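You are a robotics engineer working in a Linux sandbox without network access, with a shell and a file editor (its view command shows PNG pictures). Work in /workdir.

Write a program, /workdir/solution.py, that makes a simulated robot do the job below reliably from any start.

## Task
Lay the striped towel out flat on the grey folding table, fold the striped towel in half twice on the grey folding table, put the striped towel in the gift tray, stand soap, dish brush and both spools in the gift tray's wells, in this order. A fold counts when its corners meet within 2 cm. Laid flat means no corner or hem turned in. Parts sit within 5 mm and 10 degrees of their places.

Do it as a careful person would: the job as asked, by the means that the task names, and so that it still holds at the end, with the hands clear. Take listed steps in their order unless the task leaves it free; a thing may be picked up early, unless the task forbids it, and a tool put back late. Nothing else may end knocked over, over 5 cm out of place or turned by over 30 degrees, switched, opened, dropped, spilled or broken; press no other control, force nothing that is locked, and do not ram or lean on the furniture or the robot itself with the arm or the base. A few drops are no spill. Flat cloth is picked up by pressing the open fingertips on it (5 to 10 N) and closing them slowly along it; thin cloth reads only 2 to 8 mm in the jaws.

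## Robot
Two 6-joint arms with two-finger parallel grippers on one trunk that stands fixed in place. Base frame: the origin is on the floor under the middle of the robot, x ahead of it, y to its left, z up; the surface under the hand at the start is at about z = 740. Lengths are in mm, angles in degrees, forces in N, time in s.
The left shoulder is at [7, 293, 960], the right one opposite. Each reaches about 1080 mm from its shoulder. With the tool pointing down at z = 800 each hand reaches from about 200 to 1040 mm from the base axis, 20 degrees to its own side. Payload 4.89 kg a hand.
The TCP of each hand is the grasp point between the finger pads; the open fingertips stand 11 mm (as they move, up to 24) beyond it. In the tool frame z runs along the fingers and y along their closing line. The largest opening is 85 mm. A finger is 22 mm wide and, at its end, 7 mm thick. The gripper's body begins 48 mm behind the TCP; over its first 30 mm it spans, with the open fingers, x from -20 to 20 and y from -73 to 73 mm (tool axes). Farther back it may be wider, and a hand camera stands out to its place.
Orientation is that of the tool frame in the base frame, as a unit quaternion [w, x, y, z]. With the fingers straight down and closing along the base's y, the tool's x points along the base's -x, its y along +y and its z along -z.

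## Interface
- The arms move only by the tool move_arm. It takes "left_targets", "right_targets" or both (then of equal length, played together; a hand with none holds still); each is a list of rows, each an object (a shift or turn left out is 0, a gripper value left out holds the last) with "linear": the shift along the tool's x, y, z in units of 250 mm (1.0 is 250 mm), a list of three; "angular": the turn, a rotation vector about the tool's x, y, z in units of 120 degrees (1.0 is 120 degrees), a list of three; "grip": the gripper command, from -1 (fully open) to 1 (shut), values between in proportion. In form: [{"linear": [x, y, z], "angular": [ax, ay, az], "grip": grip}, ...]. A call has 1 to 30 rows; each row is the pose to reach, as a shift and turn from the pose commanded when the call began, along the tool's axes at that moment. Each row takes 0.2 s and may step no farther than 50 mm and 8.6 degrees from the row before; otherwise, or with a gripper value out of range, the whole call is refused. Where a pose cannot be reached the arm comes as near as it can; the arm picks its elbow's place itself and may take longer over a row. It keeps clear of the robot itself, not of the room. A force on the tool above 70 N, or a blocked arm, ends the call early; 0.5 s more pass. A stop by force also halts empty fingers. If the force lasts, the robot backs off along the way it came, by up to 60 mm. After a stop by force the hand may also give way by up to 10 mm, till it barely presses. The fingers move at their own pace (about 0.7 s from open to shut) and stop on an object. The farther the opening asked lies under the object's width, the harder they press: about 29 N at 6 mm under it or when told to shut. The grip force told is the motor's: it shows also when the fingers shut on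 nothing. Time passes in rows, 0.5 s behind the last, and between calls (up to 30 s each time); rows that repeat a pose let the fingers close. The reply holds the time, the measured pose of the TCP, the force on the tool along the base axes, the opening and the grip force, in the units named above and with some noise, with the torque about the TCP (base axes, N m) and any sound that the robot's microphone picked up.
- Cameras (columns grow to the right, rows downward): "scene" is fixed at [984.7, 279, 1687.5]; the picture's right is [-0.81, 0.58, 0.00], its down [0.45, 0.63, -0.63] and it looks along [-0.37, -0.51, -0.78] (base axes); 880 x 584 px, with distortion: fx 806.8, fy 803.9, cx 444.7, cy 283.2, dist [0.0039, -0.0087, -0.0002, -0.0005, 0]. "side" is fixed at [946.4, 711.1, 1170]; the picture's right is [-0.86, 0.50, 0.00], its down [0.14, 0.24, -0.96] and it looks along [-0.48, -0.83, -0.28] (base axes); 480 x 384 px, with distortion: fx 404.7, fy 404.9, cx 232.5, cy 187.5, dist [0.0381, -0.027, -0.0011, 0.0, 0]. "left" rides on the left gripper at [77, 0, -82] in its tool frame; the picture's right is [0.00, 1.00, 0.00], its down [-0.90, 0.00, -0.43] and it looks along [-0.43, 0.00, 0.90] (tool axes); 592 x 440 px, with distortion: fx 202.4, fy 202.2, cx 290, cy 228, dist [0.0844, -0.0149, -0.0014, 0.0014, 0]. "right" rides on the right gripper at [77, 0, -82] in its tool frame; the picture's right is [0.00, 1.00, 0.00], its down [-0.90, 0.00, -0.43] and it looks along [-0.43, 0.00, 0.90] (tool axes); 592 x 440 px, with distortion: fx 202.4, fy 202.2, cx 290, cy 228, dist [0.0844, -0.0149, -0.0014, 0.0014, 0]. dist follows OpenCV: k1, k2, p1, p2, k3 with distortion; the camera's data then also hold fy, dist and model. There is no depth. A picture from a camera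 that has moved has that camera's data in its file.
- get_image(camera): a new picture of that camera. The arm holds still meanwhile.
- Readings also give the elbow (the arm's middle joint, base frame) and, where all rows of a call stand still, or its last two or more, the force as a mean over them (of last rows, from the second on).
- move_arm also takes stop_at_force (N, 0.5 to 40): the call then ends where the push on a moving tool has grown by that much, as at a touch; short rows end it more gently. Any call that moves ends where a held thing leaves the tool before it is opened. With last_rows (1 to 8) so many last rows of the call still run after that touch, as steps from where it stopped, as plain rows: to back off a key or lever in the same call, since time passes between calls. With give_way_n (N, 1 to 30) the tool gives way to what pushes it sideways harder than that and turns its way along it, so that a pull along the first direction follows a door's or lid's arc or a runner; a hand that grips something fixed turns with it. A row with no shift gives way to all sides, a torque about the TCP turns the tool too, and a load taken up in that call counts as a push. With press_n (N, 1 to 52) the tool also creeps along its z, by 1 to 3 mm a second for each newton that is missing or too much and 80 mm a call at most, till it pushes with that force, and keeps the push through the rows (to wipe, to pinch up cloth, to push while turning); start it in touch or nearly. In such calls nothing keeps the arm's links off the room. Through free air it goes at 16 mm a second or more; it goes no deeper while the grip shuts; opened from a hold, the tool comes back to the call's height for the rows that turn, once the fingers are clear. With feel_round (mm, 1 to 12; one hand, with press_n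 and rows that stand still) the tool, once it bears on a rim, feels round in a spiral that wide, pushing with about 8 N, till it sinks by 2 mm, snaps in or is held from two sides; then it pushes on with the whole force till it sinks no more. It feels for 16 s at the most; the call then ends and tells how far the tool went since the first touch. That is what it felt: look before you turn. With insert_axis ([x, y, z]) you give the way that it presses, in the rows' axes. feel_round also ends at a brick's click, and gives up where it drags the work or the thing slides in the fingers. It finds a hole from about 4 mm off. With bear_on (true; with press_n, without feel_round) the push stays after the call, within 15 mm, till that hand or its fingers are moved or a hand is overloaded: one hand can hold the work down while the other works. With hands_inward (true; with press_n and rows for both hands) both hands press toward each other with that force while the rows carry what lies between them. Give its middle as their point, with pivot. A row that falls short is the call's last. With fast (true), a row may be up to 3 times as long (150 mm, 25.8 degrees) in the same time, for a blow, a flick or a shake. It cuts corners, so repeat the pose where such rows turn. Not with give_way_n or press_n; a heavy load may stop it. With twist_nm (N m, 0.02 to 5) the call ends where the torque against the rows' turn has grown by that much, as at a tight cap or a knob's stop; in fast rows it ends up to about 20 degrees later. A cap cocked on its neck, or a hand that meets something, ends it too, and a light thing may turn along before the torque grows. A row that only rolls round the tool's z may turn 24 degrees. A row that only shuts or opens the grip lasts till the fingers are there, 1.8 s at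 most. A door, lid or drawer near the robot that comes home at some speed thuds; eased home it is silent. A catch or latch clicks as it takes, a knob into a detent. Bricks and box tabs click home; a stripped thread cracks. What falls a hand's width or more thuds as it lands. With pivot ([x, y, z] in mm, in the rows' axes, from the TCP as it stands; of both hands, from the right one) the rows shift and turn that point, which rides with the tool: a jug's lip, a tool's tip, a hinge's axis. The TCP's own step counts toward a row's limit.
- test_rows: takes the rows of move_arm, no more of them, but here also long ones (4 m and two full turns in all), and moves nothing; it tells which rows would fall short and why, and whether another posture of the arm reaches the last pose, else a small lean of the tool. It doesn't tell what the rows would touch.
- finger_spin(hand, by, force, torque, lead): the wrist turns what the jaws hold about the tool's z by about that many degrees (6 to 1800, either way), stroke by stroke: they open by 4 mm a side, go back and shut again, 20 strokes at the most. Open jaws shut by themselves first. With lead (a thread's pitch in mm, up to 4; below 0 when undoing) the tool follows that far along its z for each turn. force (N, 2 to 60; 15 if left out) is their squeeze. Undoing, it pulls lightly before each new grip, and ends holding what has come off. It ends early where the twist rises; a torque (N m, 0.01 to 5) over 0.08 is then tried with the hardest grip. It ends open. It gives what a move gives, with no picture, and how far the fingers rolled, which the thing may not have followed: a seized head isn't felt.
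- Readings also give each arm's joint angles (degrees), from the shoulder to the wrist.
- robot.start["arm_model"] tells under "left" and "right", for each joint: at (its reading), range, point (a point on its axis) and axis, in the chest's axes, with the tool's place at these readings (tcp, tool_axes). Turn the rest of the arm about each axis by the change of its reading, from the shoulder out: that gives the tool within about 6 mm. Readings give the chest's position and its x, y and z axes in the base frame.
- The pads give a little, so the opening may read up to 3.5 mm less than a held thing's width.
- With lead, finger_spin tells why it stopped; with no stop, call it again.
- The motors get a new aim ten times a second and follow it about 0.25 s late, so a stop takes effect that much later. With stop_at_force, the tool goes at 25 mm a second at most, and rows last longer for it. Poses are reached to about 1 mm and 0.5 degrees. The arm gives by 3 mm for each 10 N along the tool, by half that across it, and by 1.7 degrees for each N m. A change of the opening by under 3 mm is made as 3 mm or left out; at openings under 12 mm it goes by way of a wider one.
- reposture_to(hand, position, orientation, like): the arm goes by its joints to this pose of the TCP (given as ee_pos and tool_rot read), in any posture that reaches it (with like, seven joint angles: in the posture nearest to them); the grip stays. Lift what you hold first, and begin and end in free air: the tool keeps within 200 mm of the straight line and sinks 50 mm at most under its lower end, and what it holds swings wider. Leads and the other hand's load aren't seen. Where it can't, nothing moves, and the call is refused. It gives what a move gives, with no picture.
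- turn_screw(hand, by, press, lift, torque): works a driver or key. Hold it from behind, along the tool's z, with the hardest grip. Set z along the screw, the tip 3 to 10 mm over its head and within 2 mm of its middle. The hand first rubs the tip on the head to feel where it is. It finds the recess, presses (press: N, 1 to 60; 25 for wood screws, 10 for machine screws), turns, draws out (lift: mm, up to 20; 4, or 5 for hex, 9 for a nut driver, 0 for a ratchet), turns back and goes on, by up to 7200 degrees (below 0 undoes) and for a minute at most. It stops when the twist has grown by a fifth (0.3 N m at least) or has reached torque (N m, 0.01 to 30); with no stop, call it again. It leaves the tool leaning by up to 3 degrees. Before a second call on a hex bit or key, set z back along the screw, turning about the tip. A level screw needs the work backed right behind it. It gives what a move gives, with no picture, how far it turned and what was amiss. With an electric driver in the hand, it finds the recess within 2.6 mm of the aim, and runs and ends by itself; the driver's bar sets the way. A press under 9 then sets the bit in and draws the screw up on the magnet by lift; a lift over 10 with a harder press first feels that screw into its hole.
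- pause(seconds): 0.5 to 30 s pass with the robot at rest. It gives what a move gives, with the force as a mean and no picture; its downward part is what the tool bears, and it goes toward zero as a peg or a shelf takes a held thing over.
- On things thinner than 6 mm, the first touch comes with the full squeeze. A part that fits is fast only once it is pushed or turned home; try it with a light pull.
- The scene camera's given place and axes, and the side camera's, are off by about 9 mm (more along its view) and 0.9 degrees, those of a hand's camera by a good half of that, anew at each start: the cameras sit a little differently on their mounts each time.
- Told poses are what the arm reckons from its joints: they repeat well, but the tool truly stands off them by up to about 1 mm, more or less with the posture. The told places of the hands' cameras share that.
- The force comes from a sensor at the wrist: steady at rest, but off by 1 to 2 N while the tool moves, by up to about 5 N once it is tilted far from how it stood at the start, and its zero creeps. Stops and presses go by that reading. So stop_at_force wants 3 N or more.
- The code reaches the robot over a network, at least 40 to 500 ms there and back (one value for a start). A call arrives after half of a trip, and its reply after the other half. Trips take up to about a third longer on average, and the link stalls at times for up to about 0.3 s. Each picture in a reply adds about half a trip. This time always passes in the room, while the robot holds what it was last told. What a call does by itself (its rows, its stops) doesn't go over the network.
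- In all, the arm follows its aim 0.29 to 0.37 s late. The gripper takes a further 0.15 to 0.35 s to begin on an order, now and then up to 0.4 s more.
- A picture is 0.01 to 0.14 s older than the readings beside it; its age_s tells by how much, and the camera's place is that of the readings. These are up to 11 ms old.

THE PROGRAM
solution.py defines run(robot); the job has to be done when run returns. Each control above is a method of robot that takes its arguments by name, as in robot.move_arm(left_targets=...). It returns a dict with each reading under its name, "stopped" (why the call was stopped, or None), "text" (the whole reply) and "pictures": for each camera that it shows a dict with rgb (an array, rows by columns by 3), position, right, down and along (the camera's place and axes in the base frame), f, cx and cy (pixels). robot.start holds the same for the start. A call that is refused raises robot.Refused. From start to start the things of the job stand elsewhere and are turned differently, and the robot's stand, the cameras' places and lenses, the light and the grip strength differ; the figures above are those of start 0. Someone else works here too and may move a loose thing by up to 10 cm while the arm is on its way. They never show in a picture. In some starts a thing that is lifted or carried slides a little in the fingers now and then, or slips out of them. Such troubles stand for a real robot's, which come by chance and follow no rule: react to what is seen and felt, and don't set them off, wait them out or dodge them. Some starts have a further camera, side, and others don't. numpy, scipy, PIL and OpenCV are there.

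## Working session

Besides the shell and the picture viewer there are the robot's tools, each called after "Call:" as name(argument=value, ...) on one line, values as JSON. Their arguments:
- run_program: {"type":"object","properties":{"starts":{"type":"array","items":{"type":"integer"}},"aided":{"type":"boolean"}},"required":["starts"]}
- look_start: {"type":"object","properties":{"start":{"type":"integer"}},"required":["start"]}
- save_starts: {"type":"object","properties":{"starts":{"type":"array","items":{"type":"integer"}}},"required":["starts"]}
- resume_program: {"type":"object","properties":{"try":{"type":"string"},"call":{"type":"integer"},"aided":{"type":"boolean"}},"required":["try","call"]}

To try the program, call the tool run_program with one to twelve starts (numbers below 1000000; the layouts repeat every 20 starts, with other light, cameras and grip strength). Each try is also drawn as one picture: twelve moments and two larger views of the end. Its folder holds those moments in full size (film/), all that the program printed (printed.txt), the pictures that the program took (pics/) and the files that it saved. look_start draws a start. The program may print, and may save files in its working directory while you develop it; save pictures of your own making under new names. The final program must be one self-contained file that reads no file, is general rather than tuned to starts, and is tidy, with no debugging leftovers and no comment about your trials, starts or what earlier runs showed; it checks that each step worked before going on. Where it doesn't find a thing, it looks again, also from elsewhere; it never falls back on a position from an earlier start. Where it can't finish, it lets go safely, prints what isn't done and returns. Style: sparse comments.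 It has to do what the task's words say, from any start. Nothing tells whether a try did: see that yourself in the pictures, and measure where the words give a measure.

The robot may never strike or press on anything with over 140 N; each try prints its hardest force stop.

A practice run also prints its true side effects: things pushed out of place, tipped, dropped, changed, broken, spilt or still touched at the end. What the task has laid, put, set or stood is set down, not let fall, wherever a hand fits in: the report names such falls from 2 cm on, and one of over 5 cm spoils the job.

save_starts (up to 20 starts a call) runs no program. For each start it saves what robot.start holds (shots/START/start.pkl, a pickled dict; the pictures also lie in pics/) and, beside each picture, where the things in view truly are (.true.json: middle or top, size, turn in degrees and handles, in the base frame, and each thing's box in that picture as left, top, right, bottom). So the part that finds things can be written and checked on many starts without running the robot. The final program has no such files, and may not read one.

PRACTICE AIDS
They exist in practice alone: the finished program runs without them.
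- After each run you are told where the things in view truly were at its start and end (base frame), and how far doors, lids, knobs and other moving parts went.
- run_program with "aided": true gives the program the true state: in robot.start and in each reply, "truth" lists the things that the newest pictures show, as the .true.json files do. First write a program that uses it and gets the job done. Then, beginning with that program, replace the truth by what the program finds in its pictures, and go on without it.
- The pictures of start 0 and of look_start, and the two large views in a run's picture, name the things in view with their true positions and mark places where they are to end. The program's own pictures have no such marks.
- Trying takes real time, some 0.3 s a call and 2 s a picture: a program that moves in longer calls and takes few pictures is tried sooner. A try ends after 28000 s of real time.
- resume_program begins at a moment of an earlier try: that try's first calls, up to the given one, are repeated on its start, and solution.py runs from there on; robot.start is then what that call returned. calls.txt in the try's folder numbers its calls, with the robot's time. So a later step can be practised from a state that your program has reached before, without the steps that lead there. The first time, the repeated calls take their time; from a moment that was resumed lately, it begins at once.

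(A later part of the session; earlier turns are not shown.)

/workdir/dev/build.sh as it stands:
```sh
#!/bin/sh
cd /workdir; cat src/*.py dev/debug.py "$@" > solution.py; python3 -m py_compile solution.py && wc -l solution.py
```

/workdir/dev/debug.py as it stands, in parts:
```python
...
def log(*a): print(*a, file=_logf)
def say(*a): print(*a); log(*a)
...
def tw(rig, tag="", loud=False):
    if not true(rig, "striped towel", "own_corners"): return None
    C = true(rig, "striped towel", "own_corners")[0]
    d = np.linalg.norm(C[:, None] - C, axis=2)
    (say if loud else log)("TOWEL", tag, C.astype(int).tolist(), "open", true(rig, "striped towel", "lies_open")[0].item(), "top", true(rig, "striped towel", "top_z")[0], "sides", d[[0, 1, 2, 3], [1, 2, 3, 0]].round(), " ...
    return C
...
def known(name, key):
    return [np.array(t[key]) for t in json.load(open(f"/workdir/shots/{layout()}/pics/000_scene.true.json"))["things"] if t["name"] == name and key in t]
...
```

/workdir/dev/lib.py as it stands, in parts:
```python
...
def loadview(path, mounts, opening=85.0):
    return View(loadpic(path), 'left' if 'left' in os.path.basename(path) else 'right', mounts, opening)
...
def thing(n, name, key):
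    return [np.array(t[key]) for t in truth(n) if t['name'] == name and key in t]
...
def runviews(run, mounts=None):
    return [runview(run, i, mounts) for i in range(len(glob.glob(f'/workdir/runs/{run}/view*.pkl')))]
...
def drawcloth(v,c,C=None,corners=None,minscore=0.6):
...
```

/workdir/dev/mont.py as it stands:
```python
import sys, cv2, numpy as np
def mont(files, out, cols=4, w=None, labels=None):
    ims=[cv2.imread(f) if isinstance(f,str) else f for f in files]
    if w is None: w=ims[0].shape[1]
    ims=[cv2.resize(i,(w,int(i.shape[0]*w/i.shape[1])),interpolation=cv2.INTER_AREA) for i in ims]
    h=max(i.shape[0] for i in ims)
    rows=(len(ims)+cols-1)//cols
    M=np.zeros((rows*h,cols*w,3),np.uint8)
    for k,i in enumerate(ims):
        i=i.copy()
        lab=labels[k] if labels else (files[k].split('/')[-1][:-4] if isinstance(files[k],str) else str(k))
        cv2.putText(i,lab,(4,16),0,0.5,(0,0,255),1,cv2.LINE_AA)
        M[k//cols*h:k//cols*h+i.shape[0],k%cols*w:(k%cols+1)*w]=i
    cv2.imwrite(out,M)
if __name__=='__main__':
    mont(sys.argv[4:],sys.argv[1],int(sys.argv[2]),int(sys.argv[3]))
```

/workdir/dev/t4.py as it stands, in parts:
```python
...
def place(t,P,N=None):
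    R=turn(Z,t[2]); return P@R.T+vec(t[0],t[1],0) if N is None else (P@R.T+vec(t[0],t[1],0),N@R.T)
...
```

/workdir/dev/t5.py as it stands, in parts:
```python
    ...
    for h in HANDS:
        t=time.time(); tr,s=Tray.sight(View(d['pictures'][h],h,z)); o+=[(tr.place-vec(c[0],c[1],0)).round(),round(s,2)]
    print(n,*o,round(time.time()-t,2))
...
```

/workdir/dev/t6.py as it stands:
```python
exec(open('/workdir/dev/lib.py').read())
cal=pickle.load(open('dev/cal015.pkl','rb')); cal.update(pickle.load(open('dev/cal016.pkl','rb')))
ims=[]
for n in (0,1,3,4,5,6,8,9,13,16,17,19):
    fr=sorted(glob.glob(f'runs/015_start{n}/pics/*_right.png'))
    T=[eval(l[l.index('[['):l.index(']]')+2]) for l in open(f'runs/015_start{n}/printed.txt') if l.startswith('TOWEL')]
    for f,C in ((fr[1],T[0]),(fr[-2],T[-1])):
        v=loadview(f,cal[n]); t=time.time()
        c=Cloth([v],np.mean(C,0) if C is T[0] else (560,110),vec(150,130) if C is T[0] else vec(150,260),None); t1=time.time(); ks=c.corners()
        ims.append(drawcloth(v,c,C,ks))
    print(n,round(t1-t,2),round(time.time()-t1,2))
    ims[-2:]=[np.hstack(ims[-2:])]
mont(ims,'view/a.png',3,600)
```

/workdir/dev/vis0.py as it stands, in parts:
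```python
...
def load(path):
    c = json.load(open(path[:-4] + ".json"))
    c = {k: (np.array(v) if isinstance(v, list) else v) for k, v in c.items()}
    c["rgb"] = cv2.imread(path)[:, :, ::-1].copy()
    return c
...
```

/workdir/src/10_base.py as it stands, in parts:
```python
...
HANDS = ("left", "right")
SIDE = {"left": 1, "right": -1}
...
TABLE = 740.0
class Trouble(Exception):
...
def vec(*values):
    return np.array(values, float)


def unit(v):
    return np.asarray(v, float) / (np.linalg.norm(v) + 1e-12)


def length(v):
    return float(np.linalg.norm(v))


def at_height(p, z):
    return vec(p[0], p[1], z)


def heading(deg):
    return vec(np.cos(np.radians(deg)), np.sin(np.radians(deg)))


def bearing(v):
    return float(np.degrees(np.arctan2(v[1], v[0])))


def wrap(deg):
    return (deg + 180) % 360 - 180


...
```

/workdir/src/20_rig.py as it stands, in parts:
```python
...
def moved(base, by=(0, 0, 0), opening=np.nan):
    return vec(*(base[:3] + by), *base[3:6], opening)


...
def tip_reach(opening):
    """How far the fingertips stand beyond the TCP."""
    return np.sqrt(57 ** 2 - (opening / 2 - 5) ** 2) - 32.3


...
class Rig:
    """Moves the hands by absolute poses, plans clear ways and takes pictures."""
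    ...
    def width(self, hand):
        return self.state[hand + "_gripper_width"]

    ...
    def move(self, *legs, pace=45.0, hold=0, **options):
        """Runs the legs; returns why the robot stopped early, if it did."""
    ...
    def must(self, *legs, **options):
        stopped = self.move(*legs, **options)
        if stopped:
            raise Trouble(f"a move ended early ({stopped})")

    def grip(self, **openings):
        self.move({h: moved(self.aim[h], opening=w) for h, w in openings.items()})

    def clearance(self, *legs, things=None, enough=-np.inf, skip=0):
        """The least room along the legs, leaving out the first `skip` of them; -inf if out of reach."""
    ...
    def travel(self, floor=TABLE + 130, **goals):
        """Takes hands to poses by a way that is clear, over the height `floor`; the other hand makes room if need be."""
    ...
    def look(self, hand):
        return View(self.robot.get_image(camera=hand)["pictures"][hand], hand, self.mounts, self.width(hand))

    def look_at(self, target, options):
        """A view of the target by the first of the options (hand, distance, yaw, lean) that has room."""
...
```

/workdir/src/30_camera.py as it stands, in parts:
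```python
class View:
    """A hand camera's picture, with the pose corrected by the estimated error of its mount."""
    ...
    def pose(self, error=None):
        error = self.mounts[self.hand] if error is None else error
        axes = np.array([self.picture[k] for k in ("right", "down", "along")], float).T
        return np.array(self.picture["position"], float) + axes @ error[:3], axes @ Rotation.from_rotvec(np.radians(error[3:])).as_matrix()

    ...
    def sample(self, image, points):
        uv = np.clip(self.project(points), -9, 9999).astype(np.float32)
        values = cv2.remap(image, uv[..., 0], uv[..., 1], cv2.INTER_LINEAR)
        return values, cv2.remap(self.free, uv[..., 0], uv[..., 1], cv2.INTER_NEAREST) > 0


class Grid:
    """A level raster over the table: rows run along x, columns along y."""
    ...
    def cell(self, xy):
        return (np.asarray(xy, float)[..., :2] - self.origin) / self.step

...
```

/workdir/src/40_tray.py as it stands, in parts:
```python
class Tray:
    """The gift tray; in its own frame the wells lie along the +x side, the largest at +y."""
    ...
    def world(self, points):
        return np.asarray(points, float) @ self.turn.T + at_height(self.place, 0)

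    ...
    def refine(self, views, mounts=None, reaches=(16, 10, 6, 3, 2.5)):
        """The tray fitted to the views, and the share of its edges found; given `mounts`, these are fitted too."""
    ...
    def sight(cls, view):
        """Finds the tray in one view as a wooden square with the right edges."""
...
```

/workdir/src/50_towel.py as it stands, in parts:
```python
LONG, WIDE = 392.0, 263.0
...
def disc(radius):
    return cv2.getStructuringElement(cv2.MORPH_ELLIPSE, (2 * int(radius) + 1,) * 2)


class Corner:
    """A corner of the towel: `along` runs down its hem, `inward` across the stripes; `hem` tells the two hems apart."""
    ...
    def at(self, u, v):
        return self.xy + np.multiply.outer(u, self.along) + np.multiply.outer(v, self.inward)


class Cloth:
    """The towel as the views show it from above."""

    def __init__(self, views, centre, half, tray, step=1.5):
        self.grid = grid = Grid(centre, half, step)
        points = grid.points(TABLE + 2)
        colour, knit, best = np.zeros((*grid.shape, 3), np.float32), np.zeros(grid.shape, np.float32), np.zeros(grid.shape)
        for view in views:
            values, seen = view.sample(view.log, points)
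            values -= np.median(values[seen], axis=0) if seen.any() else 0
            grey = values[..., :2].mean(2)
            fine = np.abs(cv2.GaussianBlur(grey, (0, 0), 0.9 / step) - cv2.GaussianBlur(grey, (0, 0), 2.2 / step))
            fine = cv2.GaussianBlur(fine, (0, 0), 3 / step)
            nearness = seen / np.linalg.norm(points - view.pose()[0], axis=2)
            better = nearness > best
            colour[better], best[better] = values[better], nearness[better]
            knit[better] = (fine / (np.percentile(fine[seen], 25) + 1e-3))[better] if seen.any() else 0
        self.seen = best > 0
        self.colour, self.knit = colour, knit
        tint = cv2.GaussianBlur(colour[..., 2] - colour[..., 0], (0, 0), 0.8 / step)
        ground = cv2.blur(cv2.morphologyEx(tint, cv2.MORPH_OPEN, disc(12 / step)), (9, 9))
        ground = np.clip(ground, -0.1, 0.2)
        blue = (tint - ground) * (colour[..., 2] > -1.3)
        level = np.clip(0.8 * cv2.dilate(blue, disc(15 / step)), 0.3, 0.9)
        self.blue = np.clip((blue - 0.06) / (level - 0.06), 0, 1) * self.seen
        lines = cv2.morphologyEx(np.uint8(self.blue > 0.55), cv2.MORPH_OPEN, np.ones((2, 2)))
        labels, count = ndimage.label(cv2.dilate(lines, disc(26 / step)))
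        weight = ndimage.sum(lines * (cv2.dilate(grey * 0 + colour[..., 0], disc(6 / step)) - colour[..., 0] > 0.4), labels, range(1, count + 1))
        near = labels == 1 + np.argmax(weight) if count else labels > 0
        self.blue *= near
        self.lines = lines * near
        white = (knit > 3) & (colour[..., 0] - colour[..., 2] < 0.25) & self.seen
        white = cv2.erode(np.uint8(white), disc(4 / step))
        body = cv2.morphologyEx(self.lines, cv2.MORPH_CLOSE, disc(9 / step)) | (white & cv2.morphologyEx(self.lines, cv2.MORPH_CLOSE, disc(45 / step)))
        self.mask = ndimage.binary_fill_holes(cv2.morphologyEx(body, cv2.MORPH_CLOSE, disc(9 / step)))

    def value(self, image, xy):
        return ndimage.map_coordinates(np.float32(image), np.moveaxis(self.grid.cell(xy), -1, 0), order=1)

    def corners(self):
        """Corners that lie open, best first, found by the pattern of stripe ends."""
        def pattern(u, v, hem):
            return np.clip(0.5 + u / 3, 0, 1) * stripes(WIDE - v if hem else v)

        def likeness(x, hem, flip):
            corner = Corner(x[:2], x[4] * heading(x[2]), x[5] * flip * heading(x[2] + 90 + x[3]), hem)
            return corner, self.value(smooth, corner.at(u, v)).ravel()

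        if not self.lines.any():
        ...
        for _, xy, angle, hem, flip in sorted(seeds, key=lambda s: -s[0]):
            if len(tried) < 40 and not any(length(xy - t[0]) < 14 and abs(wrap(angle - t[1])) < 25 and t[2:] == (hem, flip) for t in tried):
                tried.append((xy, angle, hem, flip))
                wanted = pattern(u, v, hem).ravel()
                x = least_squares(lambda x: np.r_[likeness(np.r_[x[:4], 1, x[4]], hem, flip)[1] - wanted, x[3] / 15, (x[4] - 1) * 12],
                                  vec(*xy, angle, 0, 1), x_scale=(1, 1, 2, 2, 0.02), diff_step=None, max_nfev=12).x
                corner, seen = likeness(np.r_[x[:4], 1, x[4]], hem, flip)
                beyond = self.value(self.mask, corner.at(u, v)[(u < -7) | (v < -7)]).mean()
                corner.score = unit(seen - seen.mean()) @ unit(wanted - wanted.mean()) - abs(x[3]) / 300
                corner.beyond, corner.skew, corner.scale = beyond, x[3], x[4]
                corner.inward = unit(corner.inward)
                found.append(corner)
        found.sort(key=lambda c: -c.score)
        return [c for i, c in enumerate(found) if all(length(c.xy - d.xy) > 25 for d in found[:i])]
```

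View /workdir/view/a.png

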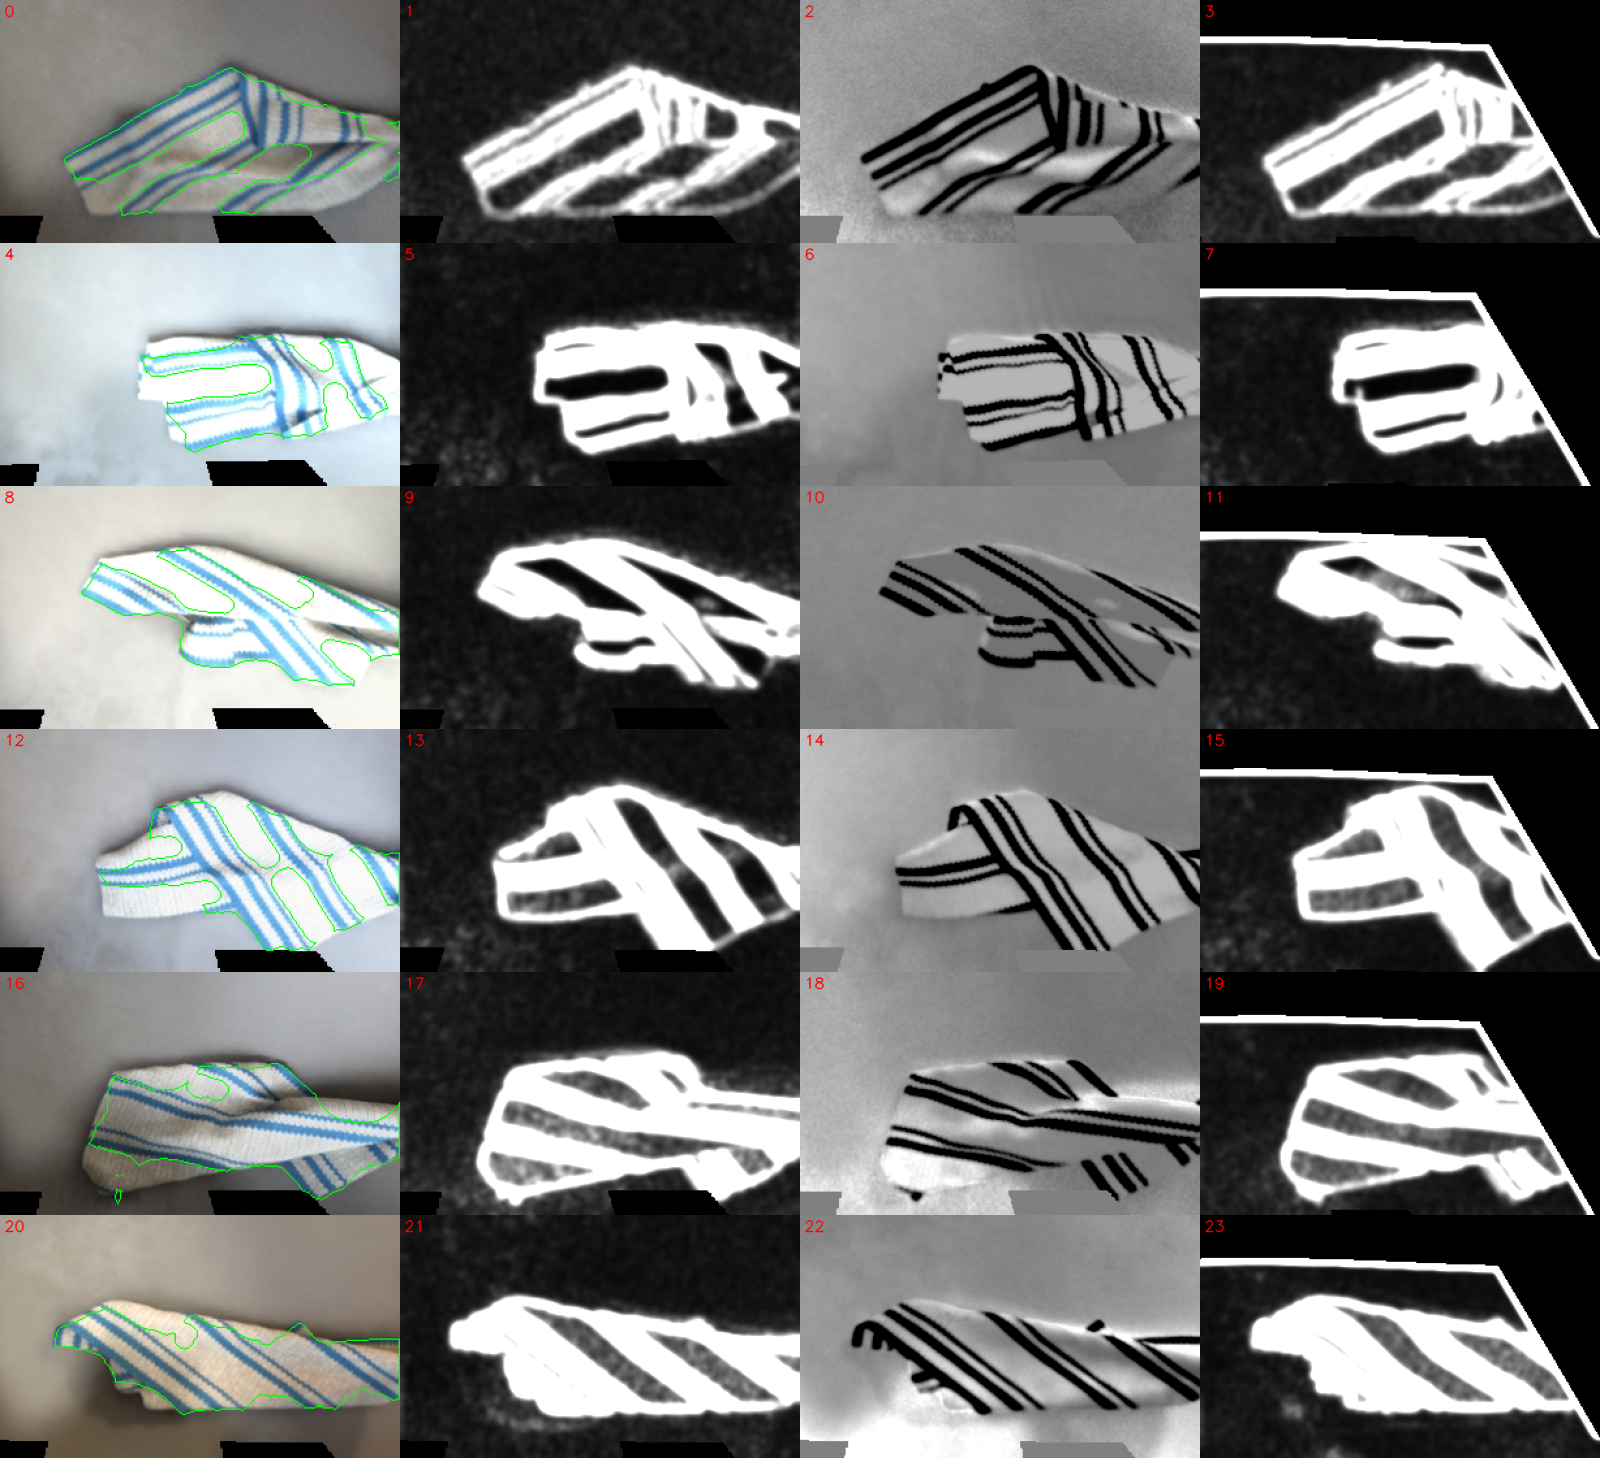

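```bash
cd /workdir && python3 - <<'EOF'
s=open('src/50_towel.py').read()
a=s.index('class Cloth:'); b=s.index('    def value(')
s=s[:a]+'''class Cloth:
    """The towel as the views show it from above."""

    def __init__(self, views, centre, half, keep_out=None, step=1.5):
        self.grid = grid = Grid(centre, half, step)
        points = grid.points(TABLE + 2)
        colour, detail, best = np.zeros((*grid.shape, 3), np.float32), np.zeros(grid.shape), np.zeros(grid.shape)
        for view in views:
            values, seen = view.sample(view.log, points)
            seen = cv2.erode(np.uint8(seen), disc(7 / step)) > 0
            if seen.any():
                values -= np.median(values[seen], axis=0)
                grey = values[..., :2].mean(2)
                fine = cv2.GaussianBlur(np.abs(cv2.GaussianBlur(grey, (0, 0), 0.9 / step) - cv2.GaussianBlur(grey, (0, 0), 2.2 / step)), (0, 0), 2 / step)
                nearness = seen / np.linalg.norm(points - view.pose()[0], axis=2)
                better = nearness > best
                colour[better], best[better] = values[better], nearness[better]
                detail[better] = fine[better] / (np.percentile(fine[seen], 25) + 1e-3)
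        self.seen, self.colour = best > 0, colour
        usable = self.seen if keep_out is None else self.seen & ~keep_out(points)
        tint = cv2.GaussianBlur(colour[..., 2] - colour[..., 0], (0, 0), 0.8 / step)
        ground = cv2.blur(cv2.morphologyEx(np.maximum(tint, -0.1), cv2.MORPH_OPEN, disc(12 / step)), (9, 9))
        blue = (tint - np.minimum(ground, 0.2)) * (colour[..., 2] > -1.3)
        level = np.clip(0.8 * cv2.dilate(blue, disc(15 / step)), 0.3, 0.9)
        blue = np.clip((blue - 0.06) / (level - 0.06), 0, 1) * usable
        lines = cv2.morphologyEx(np.uint8(blue > 0.55), cv2.MORPH_OPEN, np.ones((2, 2)))
        lines &= np.uint8(ndimage.binary_dilation(cv2.erode(lines, disc(14 / step)), iterations=int(30 / step)) == 0)
        labels, count = ndimage.label(cv2.dilate(lines, disc(26 / step)))
        near = labels == 1 + np.argmax(ndimage.sum(lines, labels, range(1, count + 1))) if count else labels > 0
        self.blue, self.lines = blue * near, lines * near
        outline = (detail > 3.5) & (cv2.dilate(np.uint8(near), disc(22 / step)) > 0) & usable
        body = ndimage.binary_fill_holes(cv2.morphologyEx(np.uint8(outline), cv2.MORPH_CLOSE, disc(6 / step)))
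        body = cv2.dilate(cv2.erode(np.uint8(body), disc(12 / step)), disc(6 / step))
        labels, _ = ndimage.label(body | cv2.morphologyEx(self.lines, cv2.MORPH_CLOSE, disc(9 / step)))
        self.mask = ndimage.binary_fill_holes(np.isin(labels, labels[self.lines > 0]))
        self.points = grid.xy(np.argwhere(self.mask))
        self.area = len(self.points) * step ** 2
        rim = cv2.dilate(np.uint8(self.mask), disc(6 / step)) > 0
        self.whole = self.area > 4000 and self.seen[rim].all() and not (rim[[0, -1]].any() or rim[:, [0, -1]].any())

'''+s[b:]
s+='''    def hem_end(self, corner):
        """Follows the hem from a corner; gives the place where it ends and how long it was."""
        p, angle, trail = corner.at(12, 4.5), bearing(corner.along), []
        side = np.sign(np.cross(corner.along, corner.inward))
        ahead, turns = np.arange(4, 17, 3)[:, None], np.arange(-24, 25, 4)
        while len(trail) < (LONG - 12) / 6:
            fits = []
            for t in turns:
                line, across = p + ahead * heading(angle + t), heading(angle + t + 90)
                middle = np.mean([self.value(self.blue, line + k * across) for k in (-2, 0, 2)])
                fits.append((middle - 0.25 * self.value(self.blue, line + 10 * side * across).mean() - abs(t) / 250, t, middle))
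            _, t, middle = max(fits)
            if middle < 0.35:
                break
            p, angle = p + 6 * heading(angle + t), angle + 0.6 * t
            trail.append(p)
        if len(trail) < 10:
            return None, 0
        along = unit(trail[-10] - trail[-2])
        inward = side * vec(along[1], -along[0])
        return Corner(trail[-1] - 4.5 * inward - 6 * along, along, inward, corner.hem), 18 + 6 * len(trail)

    def tips(self):
        """The points of the outline that stick out, the sharpest first."""
        mask = np.float32(self.mask)
        around = disc(45 / self.grid.step).astype(np.float32)
        crowd = cv2.filter2D(mask, -1, around / around.sum(), borderType=cv2.BORDER_CONSTANT)
        edge = np.argwhere(self.mask & (cv2.erode(np.uint8(self.mask), disc(1)) == 0))
        xy, blue = self.grid.xy(edge), cv2.dilate(self.lines, disc(5 / self.grid.step))
        far = np.linalg.norm(xy - self.points.mean(0), axis=1)
        tips = []
        for i in np.argsort(crowd[tuple(edge.T)] - 0.25 * far / far.max() - 0.05 * blue[tuple(edge.T)]):
            if len(tips) < 6 and all(length(xy[i] - t) > 70 for t in tips):
                tips.append(xy[i])
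        return tips

    def spot(self, tip, opening, way=None):
        """The place and closing line nearest the tip at which both fingertips come down on cloth."""
        near = self.points[np.linalg.norm(self.points - tip, axis=1) < 75][::3]
        best = (np.inf, None, None)
        for angle in range(0, 180, 15) if len(near) else ():
            d, across = heading(angle), heading(angle + 90)
            pads = [np.mean([self.value(self.mask, near + s * (opening / 2 + 8) * d + k * across) for k in (-9, -4, 0, 4, 9)], axis=0) for s in (-1, 1)]
            cost = np.linalg.norm(near - tip, axis=1) + 60 * (1 - np.minimum(*pads)) + 1000 * (np.minimum(*pads) < 0.55)
            cost += 0 if way is None else 30 * (1 - abs(d @ way))
            if cost.min() < min(best[0], 1000):
                best = cost.min(), near[cost.argmin()], d if way is None or d @ way > 0 else -d
        return best[1:]

    def sheet(self, corners):
        """The four corners in turn, hem first, if the towel lies open with nothing turned in."""
        for a, b, c, d in (order for four in combinations([c for c in corners if c.score > 0.8][:7], 4)
                           for order in [sorted(four, key=lambda k: (k.hem, k.xy @ four[0].along))]):
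            ring = np.array([a.xy, b.xy, d.xy, c.xy])
            sides = np.linalg.norm(ring - np.roll(ring, -1, 0), axis=1)
            if (a.hem, b.hem, c.hem, d.hem) == (0, 0, 1, 1) and np.all(np.abs(sides - (LONG, WIDE, LONG, WIDE)) < 45):
                return ring


'''
s=s.replace('''        return [c for i, c in enumerate(found) if all(length(c.xy - d.xy) > 25 for d in found[:i])]


''','''        return [c for i, c in enumerate(found) if all(length(c.xy - d.xy) > 25 for d in found[:i])]

''')
s=s.replace("corner.score = unit(seen - seen.mean()) @ unit(wanted - wanted.mean()) - abs(x[3]) / 300","corner.score = unit(seen - seen.mean()) @ unit(wanted - wanted.mean()) - abs(x[3]) / 300 - 0.08 * beyond")
s=s.replace("np.sign(np.cross(corner.along, corner.inward))","np.sign(corner.along[0] * corner.inward[1] - corner.along[1] * corner.inward[0])")
open('src/50_towel.py','w').write(s)
EOF
cat > src/60_job.py <<'EOF'
class Job:
    def __init__(self, robot):
        self.rig = Rig(robot)

    def survey_room(self):
        """Finds the tray, calibrates both hand cameras on it, and finds the wall and the table's near edge."""
        rig = self.rig
        views = [View(rig.state["pictures"][h], h, rig.mounts) for h in HANDS if h in rig.state.get("pictures", {})]
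        sights = [Tray.sight(v) for v in views]
        for hand, x, y in (("right", 520, -300), ("left", 560, 0), ("right", 700, -300), ("left", 560, 300)):
            if max((s[1] for s in sights), default=0) > 0.65:
                break
            rig.travel(**{hand: pose((x, y, 1060), opening=85)})
            views.append(rig.look(hand))
            sights.append(Tray.sight(views[-1]))
        self.tray, fit = max(sights, key=lambda s: s[1])
        if fit < 0.5:
            raise Trouble("the gift tray was not found")
        for attempt in range(3):
            middle = self.tray.world(vec(35, 0, Tray.PLATE))
            plans = [("right", 300, 0, (0, 0)), ("right", 230, 0, (-20, 10)), ("right", 250, 80, (0, 20)), ("right", 230, 140, (-15, 5)),
                     ("left", 300, 0, (0, 25)), ("left", 270, 80, (-10, 35)), ("left", 250, -70, (-15, 20))]
            for hand, distance, yaw, lean in plans:
                views.append(rig.look_at(middle, [(hand, distance + k, yaw, np.add(lean, (-k / 5, k / 3))) for k in (0, 25, 50)]))
            rig.travel(left=pose(at_height(middle[:2] + (60, 370), 1020), opening=85), right=pose(at_height(middle[:2] - (60, 0), 1060), opening=85))
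            views = [v for v in views if v] + [rig.look(h) for h in HANDS]
            tray, fit = self.tray.refine(views, rig.mounts)
            if fit > 0.7:
                self.tray = tray
                break
            self.tray, views = Tray.sight(views[-1])[0], []
            rig.mounts.update({h: np.zeros(6) for h in HANDS})
        else:
            raise Trouble("the cameras could not be checked against the tray")
        x, y = self.tray.place[:2]
        rig.wall = y - self.step_in(views, (x + 50, y - 140), -Y, 450, 150, 1, -y + rig.wall + 140) - 140 + 6
        self.edge = x - 135 - self.step_in(views, (x - 135, y + 150), -X, 250, 250, -1)
        self.middle = vec(np.clip(560, self.edge + 200, self.edge + 330), y + 126 + LONG / 2 + 65)

    @staticmethod
    def step_in(views, origin, way, far, wide, sign, limit=None):
        """How far from the origin, along the way, a straight line crosses at which the table turns brighter (sign 1) or darker."""
        points = at_height(origin, TABLE) + np.arange(0, far, 2)[:, None, None] * way + np.arange(-wide, wide, 4)[:, None] * np.cross(way, Z)
        rises = []
        for view in views:
            values, seen = view.sample(view.log.mean(2), points)
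            rises.append(np.where(seen[6:] & seen[:-6], sign * (values[6:] - values[:-6]), np.nan))
        rises = np.ma.masked_invalid(np.hstack(rises))
        return 2 * np.argmax(np.ma.median(rises, axis=1).filled(0) * (rises.count(1) > 40)) + 6

    def off_table(self, points):
        return (points[..., 0] < self.edge - 40) | (points[..., 1] < self.tray.place[1] - 110)

    def see_towel(self, near=None, hands=HANDS):
        """Looks with the given hands, and again from elsewhere until all of the towel shows."""
        rig, views = self.rig, []
        centre, cloth = self.middle if near is None else near, None
        for shift in ((0, 0), (0, 0), (-130, 0), (130, 0), (0, 200), (0, -200)):
            for k in (1, 0.9, 0.8, 0.6, 0.4):
                x, y = k * (centre + shift) + (1 - k) * vec(500, 0)
                goals = {h: pose((x + 35, y + SIDE[h] * 120 * (len(hands) - 1), 1010), opening=85) for h in hands}
                if rig.clearance(goals, skip=1) > 10:
                    rig.travel(**goals)
                    views += [rig.look(h) for h in hands]
                    break
            cloth = Cloth(views, self.middle, vec(380, 460), self.off_table)
            if cloth.whole or (len(hands) == 1 and cloth.area > 4000):
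                break
            if cloth.area > 1000:
                centre = (cloth.points.min(0) + cloth.points.max(0)) / 2
        if cloth.area < 4000:
            raise Trouble("the striped towel was not found")
        cloth.views = views
        return cloth

    def pinch(self, grasps, force=8, thick=False):
        """Presses the open fingertips on the cloth and closes them; grasps map hands to (pose, slide while closing)."""
        rig = self.rig
        rig.must({h: pose(at_height(p, TABLE + tip_reach(p[6]) + (16 if thick else 7)), p[3], opening=p[6]) for h, (p, _) in grasps.items()}, pace=30)
        rig.move({h: moved(rig.aim[h]) for h in grasps}, hold=7 if thick else 3, press_n=force)
        rig.move(*({h: moved(rig.aim[h], t * at_height(slide, 0), p[6] * (1 - t)) for h, (p, slide) in grasps.items()}
                   for t in (0.25, 0.5, 0.75, 1, 1)), press_n=force)
        return all(rig.width(h) > 0.8 for h in grasps)

    def let_go(self, hands=HANDS):
        rig = self.rig
        rig.grip(**{h: max(50, rig.aim[h][6]) for h in hands})
        rig.move({h: moved(rig.aim[h], Z * max(0, TABLE + 130 - rig.aim[h][2])) for h in hands})

    def grasp_poses(self, xy, yaws, opening):
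        if self.tray.distance(xy) < opening / 2 + 22 or xy[0] < self.edge + 25:
            return []
        return [pose(at_height(xy, TABLE + 40), yaw, opening=opening) for yaw in sorted(yaws, key=abs) if abs(yaw) < 215]

    def hang_out(self, cloth, corners, skip):
        """Hangs the towel from a corner or tip and draws it out, so that the corner across from it trails."""
        rig = self.rig
        places = [(c.at(32, 16), c.along) for c in corners if c.score > 0.86] + [cloth.spot(t, 44) for t in cloth.tips()]
        x, start = np.clip(520, self.edge + 135, None), max(self.tray.place[1] + 165, -90)
        top = pose((x, start, 1250))
        options = []
        for xy, way in places:
            for grasp in self.grasp_poses(xy, bearing(way) + vec(-270, -90, 90, 270), 44) if xy is not None else ():
                if rig.clearance({"left": grasp, "right": rig.HOME["right"]}, {"left": top}, skip=1, enough=5) > 5:
                    options.append(grasp)
                    break
        if not options:
            raise Trouble("no part of the towel can be reached")
        grasp = options[skip % len(options)]
        rig.travel(left=moved(grasp, 60 * Z, 44), right=rig.HOME["right"])
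        if not self.pinch({"left": (grasp, (0, 0))}, 9, thick=True):
            return False
        rise = moved(rig.aim["left"], 140 * Z)
        if rig.move({"left": rise}, {"left": top}, pace=40, hold=4):
            return False
        end = pose((x, start + 480, TABLE + 45))
        return not rig.move({"left": pose((x, start + 70, 1205))}, {"left": end}, pace=36) and rig.width("left") > 0.8

    def take_trailing_tip(self):
        rig = self.rig
        held = rig.at("left")[:2]
        cloth = self.see_towel(held - (0, 400), ["right"])
        tip = cloth.points[np.linalg.norm(cloth.points - held, axis=1).argmax()]
        corners = [c for c in cloth.corners() if c.score > 0.84 and length(c.xy - held) > length(tip - held) - 40]
        self.note("trailing", cloth, corners)
        xy, way = cloth.spot(corners[0].xy if corners else tip, 44, unit(held - tip))
        for grasp in self.grasp_poses(xy, [wrap(bearing(way) - 90)], 44) if xy is not None else ():
            if rig.clearance({"right": moved(grasp, 90 * Z, 44)}, {"right": grasp}, enough=5) > 5:
                rig.must({"right": moved(grasp, 90 * Z, 44)})
                return self.pinch({"right": (grasp, 22 * way)}, thick=True)

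    def take_pair(self, cloth, ends):
        """Pinches a hem at both ends; gives the side, along x, on which the towel will hang from the hands."""
        rig, options = self.rig, []
        places = [(c.at(37, 10), c.along) if c.score else cloth.spot(c.at(25, 8), 40, c.along) for c in ends]
        if any(xy is None for xy, _ in places):
            return 0
        for order in ((0, 1), (1, 0)):
            choices = []
            for h, i in zip(HANDS, order):
                xy, way = places[i]
                yaw = wrap(bearing(way) + 90 * SIDE[h])
                choices.append(self.grasp_poses(xy, [yaw, yaw - 360 * np.sign(yaw)], 40))
            for pair in product(*choices):
                grasps = dict(zip(HANDS, pair))
                span = max(length(pair[0][:2] - pair[1][:2]) - 45, 200)
                room = rig.clearance(grasps, {h: moved(p, 100 * Z) for h, p in grasps.items()}, self.holding(span, self.middle, 1040), skip=1, enough=5)
                if room > 5:
                    options.append((abs(pair[0][3]) + abs(pair[1][3]) - 3 * min(room, 30), order, grasps))
        if not options:
            return 0
        _, order, grasps = min(options, key=lambda o: o[0])
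        rig.travel(**{h: moved(p, 60 * Z, 40) for h, p in grasps.items()})
        if not self.pinch({h: (grasps[h], 20 * places[i][1]) for h, i in zip(HANDS, order)}, thick=not ends[1].score):
            return 0
        yaw = grasps[HANDS[order.index(0)]][3]
        return np.sign(ends[0].inward @ heading(yaw))

    @staticmethod
    def holding(span, xy, z):
        return {h: pose((xy[0], xy[1] + SIDE[h] * span / 2, z)) for h in HANDS}

    def stretch_and_lay(self, side, across=False):
        """Draws the towel taut between the hands and lays it down so that it trails to the given side."""
        rig = self.rig
        span = max(length(rig.at("left")[:2] - rig.at("right")[:2]) - 10, 200)
        x, y = self.middle + (0, 30 * across)
        start, end = x + side * (WIDE / 2 + 25), x - side * (WIDE / 2 - 10)
        if rig.move({h: moved(rig.aim[h], 100 * Z) for h in HANDS}, self.holding(span, (x, y), 1045), pace=36):
            return False
        if "force" not in str(rig.move(self.holding(480, (x, y), 1045), pace=5, stop_at_force=3.5)) or min(map(rig.width, HANDS)) < 0.8:
            return False
        span = rig.at("left")[1] - rig.at("right")[1] - 4
        self.note("span %.0f" % span)
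        if rig.move(self.holding(span, (start, y), 1045), pace=30, hold=3):
            return False
        if rig.move(self.holding(span, (start - side * 50, y), 1005), self.holding(span, (end + side * 25, y), TABLE + 45),
                    self.holding(span, (end, y), TABLE + 32), pace=30):
            return False
        rig.move({h: moved(rig.aim[h]) for h in HANDS}, hold=3, press_n=5)
        rig.move(*({h: moved(rig.aim[h], SIDE[h] * w / 2 * Y + (tip_reach(w) - tip_reach(0)) * Z, w) for h in HANDS}
                   for w in (14, 24, 34, 44, 54, 54)), press_n=5)
        return True

    def flatten(self):
        rig, hung = self.rig, 0
        for attempt in range(14):
            cloth = self.see_towel()
            corners = cloth.corners()
            self.note("flatten %d" % attempt, cloth, corners)
            ring = cloth.sheet(corners)
            if ring is not None and abs(wrap(2 * bearing(ring[1] - ring[0]) - 180)) < 20:
                sides = np.linalg.norm(ring - np.roll(ring, -1, 0), axis=1)
                self.note("sheet %s" % sides.round(1))
                if np.all(sides > vec(LONG, WIDE, LONG, WIDE) - 12):
                    return ring
            good = [c for c in corners if c.score > 0.86]
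            pairs = [(a.score + b.score + 1, (a, b)) for a, b in combinations(good, 2) if a.hem == b.hem and length(a.xy - b.xy) > 170]
            for corner in good:
                end, run = cloth.hem_end(corner)
                if run > 270:
                    pairs.append((corner.score + run / LONG, (corner, end)))
            side = 0
            for _, ends in sorted(pairs, key=lambda p: -p[0]):
                side = self.take_pair(cloth, ends)
                if side or rig.aim["left"][6] == 0:
                    self.note("pair %s %s side %d" % (ends[0].xy, ends[1].xy, side))
                    break
            if side:
                self.stretch_and_lay(side)
            elif rig.aim["left"][6] > 0:
                if self.hang_out(cloth, corners, hung // 2) and self.take_trailing_tip():
                    self.stretch_and_lay(1, across=True)
                hung += 1
            self.put_down()
        raise Trouble("the towel could not be laid flat")

    def put_down(self):
        """Lowers whatever cloth the hands still hold, opens them and lifts them clear."""
        rig = self.rig
        holding = [h for h in HANDS if rig.aim[h][6] == 0 and rig.width(h) > 0.8 and rig.aim[h][2] > TABLE + 60]
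        if holding:
            rig.move({h: moved(rig.aim[h], (TABLE + 60 - rig.aim[h][2]) * Z) for h in holding}, pace=35)
        self.let_go()

    def note(self, *a):
        pass


EOF
cat >> dev/debug.py <<'EOF'
def bgr(im): return np.ascontiguousarray(im[:, :, ::-1])
def px(g, xy): return tuple(np.round(g.cell(xy))[::-1].astype(int).tolist())
NOTES = [0]
def _note(s, tag, cloth=None, corners=None):
    C = tw(s.rig, "%.0fs " % s.rig.state["clock"] + tag)
    if C is None: log("NOTE", s.rig.state["clock"], tag)
    if cloth is not None:
        log("   corners", [(c.xy.round().tolist(), c.hem, round(c.score, 2)) for c in (corners or [])[:6]])
        im = drawcloth(cloth.views, cloth, C, corners, 0.8)
        g = cloth.grid; m = (cloth.points.min(0) + cloth.points.max(0)) / 2
        i, j = np.clip(g.cell(m).astype(int) - (130, 180), 0, np.maximum(np.array(g.shape) - (260, 360), 0))
        im = im[i:i + 260, j:j + 360].copy(); cv2.putText(im, tag, (4, 250), 0, 0.5, (0, 0, 0), 1, cv2.LINE_AA)
        cv2.imwrite("note%03d.png" % NOTES[0], im); NOTES[0] += 1
Job.note = _note
EOF
sed -n '/^def drawcloth/,$p' dev/lib.py >> dev/debug.py
cat > dev/e3.py <<'EOF'
def run(robot):
    job = Job(robot)
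    job.survey_room()
    tb = known("grey folding table", "top")[0]
    log("ROOM", job.tray.place - np.r_[known("gift tray", "centre")[0][:2], 0], job.rig.wall - tb[1], job.edge - tb[0], job.middle, job.rig.mounts)
    try: job.flatten()
    except Trouble as e: say(e)
EOF
dev/build.sh dev/e3.py; python3 dev/t6.py | head -2; cat > dev/t8.py <<'EOF'
exec(open('/workdir/dev/lib.py').read())
cal=pickle.load(open('dev/cal016.pkl','rb'))
for n in cal:
    vs=runviews(f'016_start{n}',cal[n]); vs=vs[:-6]+[loadview(f'runs/016_start{n}/pics/000_{h}.png',cal[n]) for h in HANDS]
    x,y=thing(n,'gift tray','centre')[0][:2]; tb=thing(n,'grey folding table','top')[0]
    print(n,y-140-Job.step_in(vs,(x+50,y-140),-Y,450,150,1)-tb[1], x-135-Job.step_in(vs,(x-135,y+150),-X,250,250,-1)-tb[0])
EOF
python3 dev/t8.py
```

```text
897 solution.py
0 0.03 0.62
1 0.02 0.58
0 -707.0 -355.0
1 -705.0 -357.0
2 -705.0 -363.0
3 -707.0 -361.0
5 -707.0 -359.0
7 -705.0 -355.0
9 -705.0 -357.0
12 -707.0 -363.0
13 -705.0 -359.0
16 -705.0 -355.0
18 -705.0 -361.0
19 -703.0 -355.0
```

View /workdir/view/a.png

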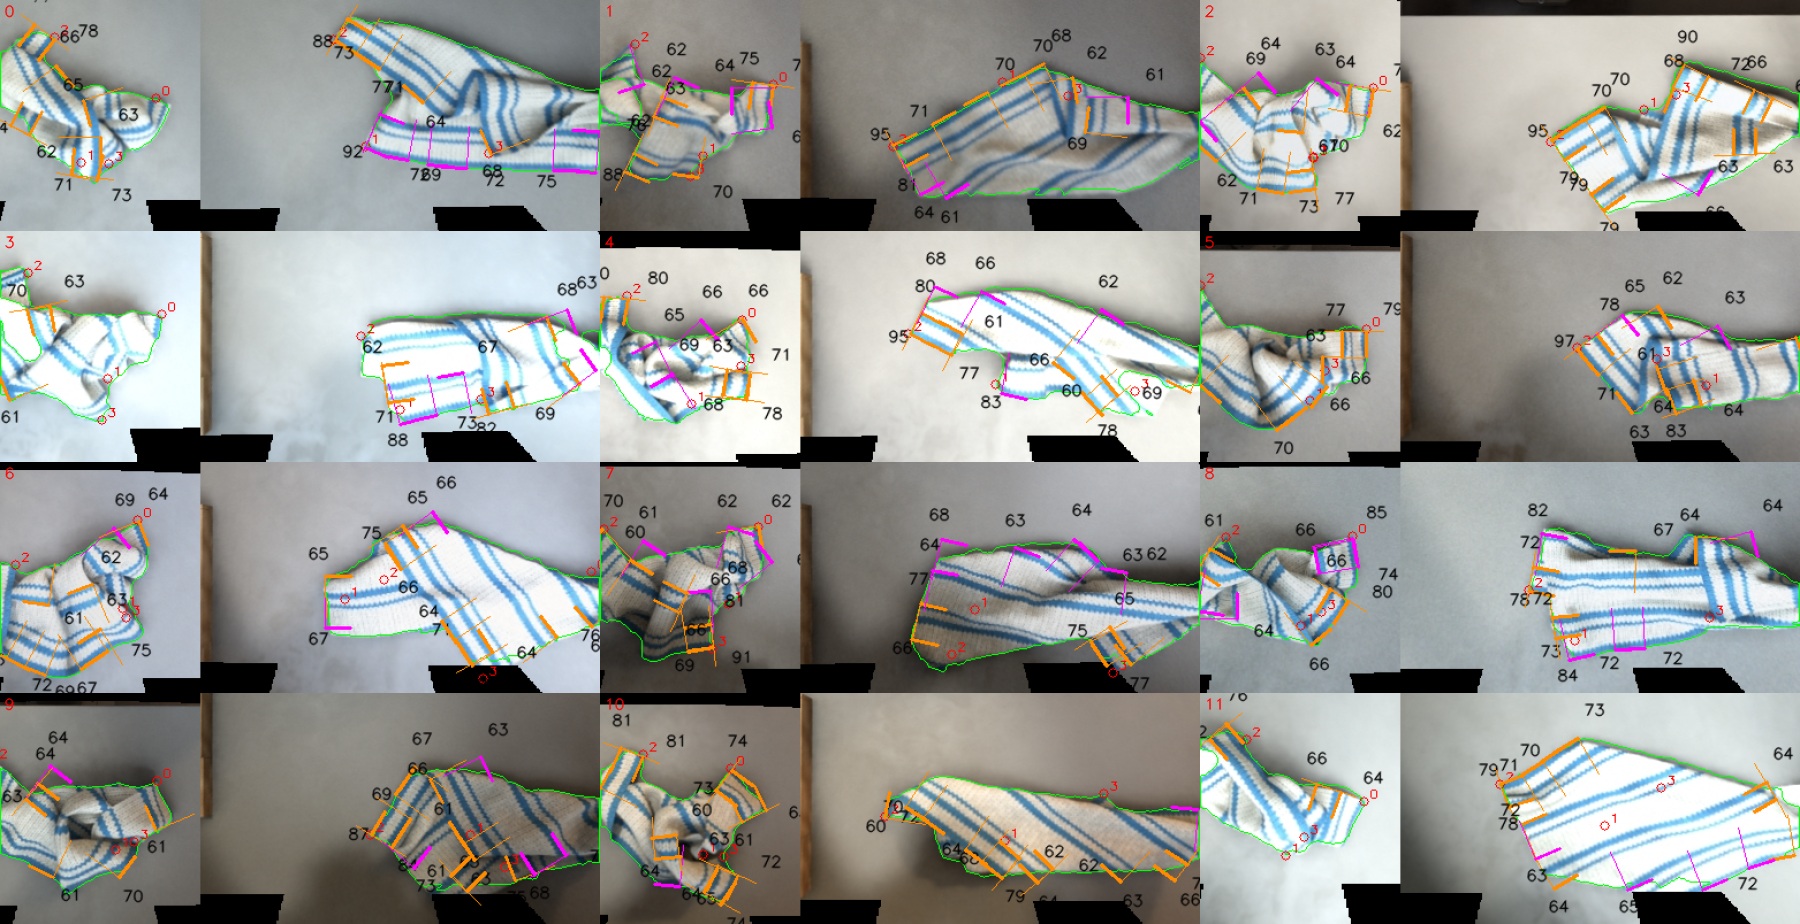

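```bash
cd /workdir && python3 - <<'EOF'
s=open('src/60_job.py').read()
s=s.replace("rig.wall = y - self.step_in(views, (x + 50, y - 140), -Y, 450, 150, 1, -y + rig.wall + 140) - 140 + 6","rig.wall = y - 128 - self.step_in(views, (x + 50, y - 140), -Y, 450, 150, 1)")
s=s.replace("self.edge = x - 135 - self","self.edge = x - 127 - self").replace(", sign, limit=None):",", sign):")
s=s.replace("for attempt in range(14):","for attempt in range(7):")
open('src/60_job.py','w').write(s)
EOF
dev/build.sh dev/e3.py
```

```text
897 solution.py
```

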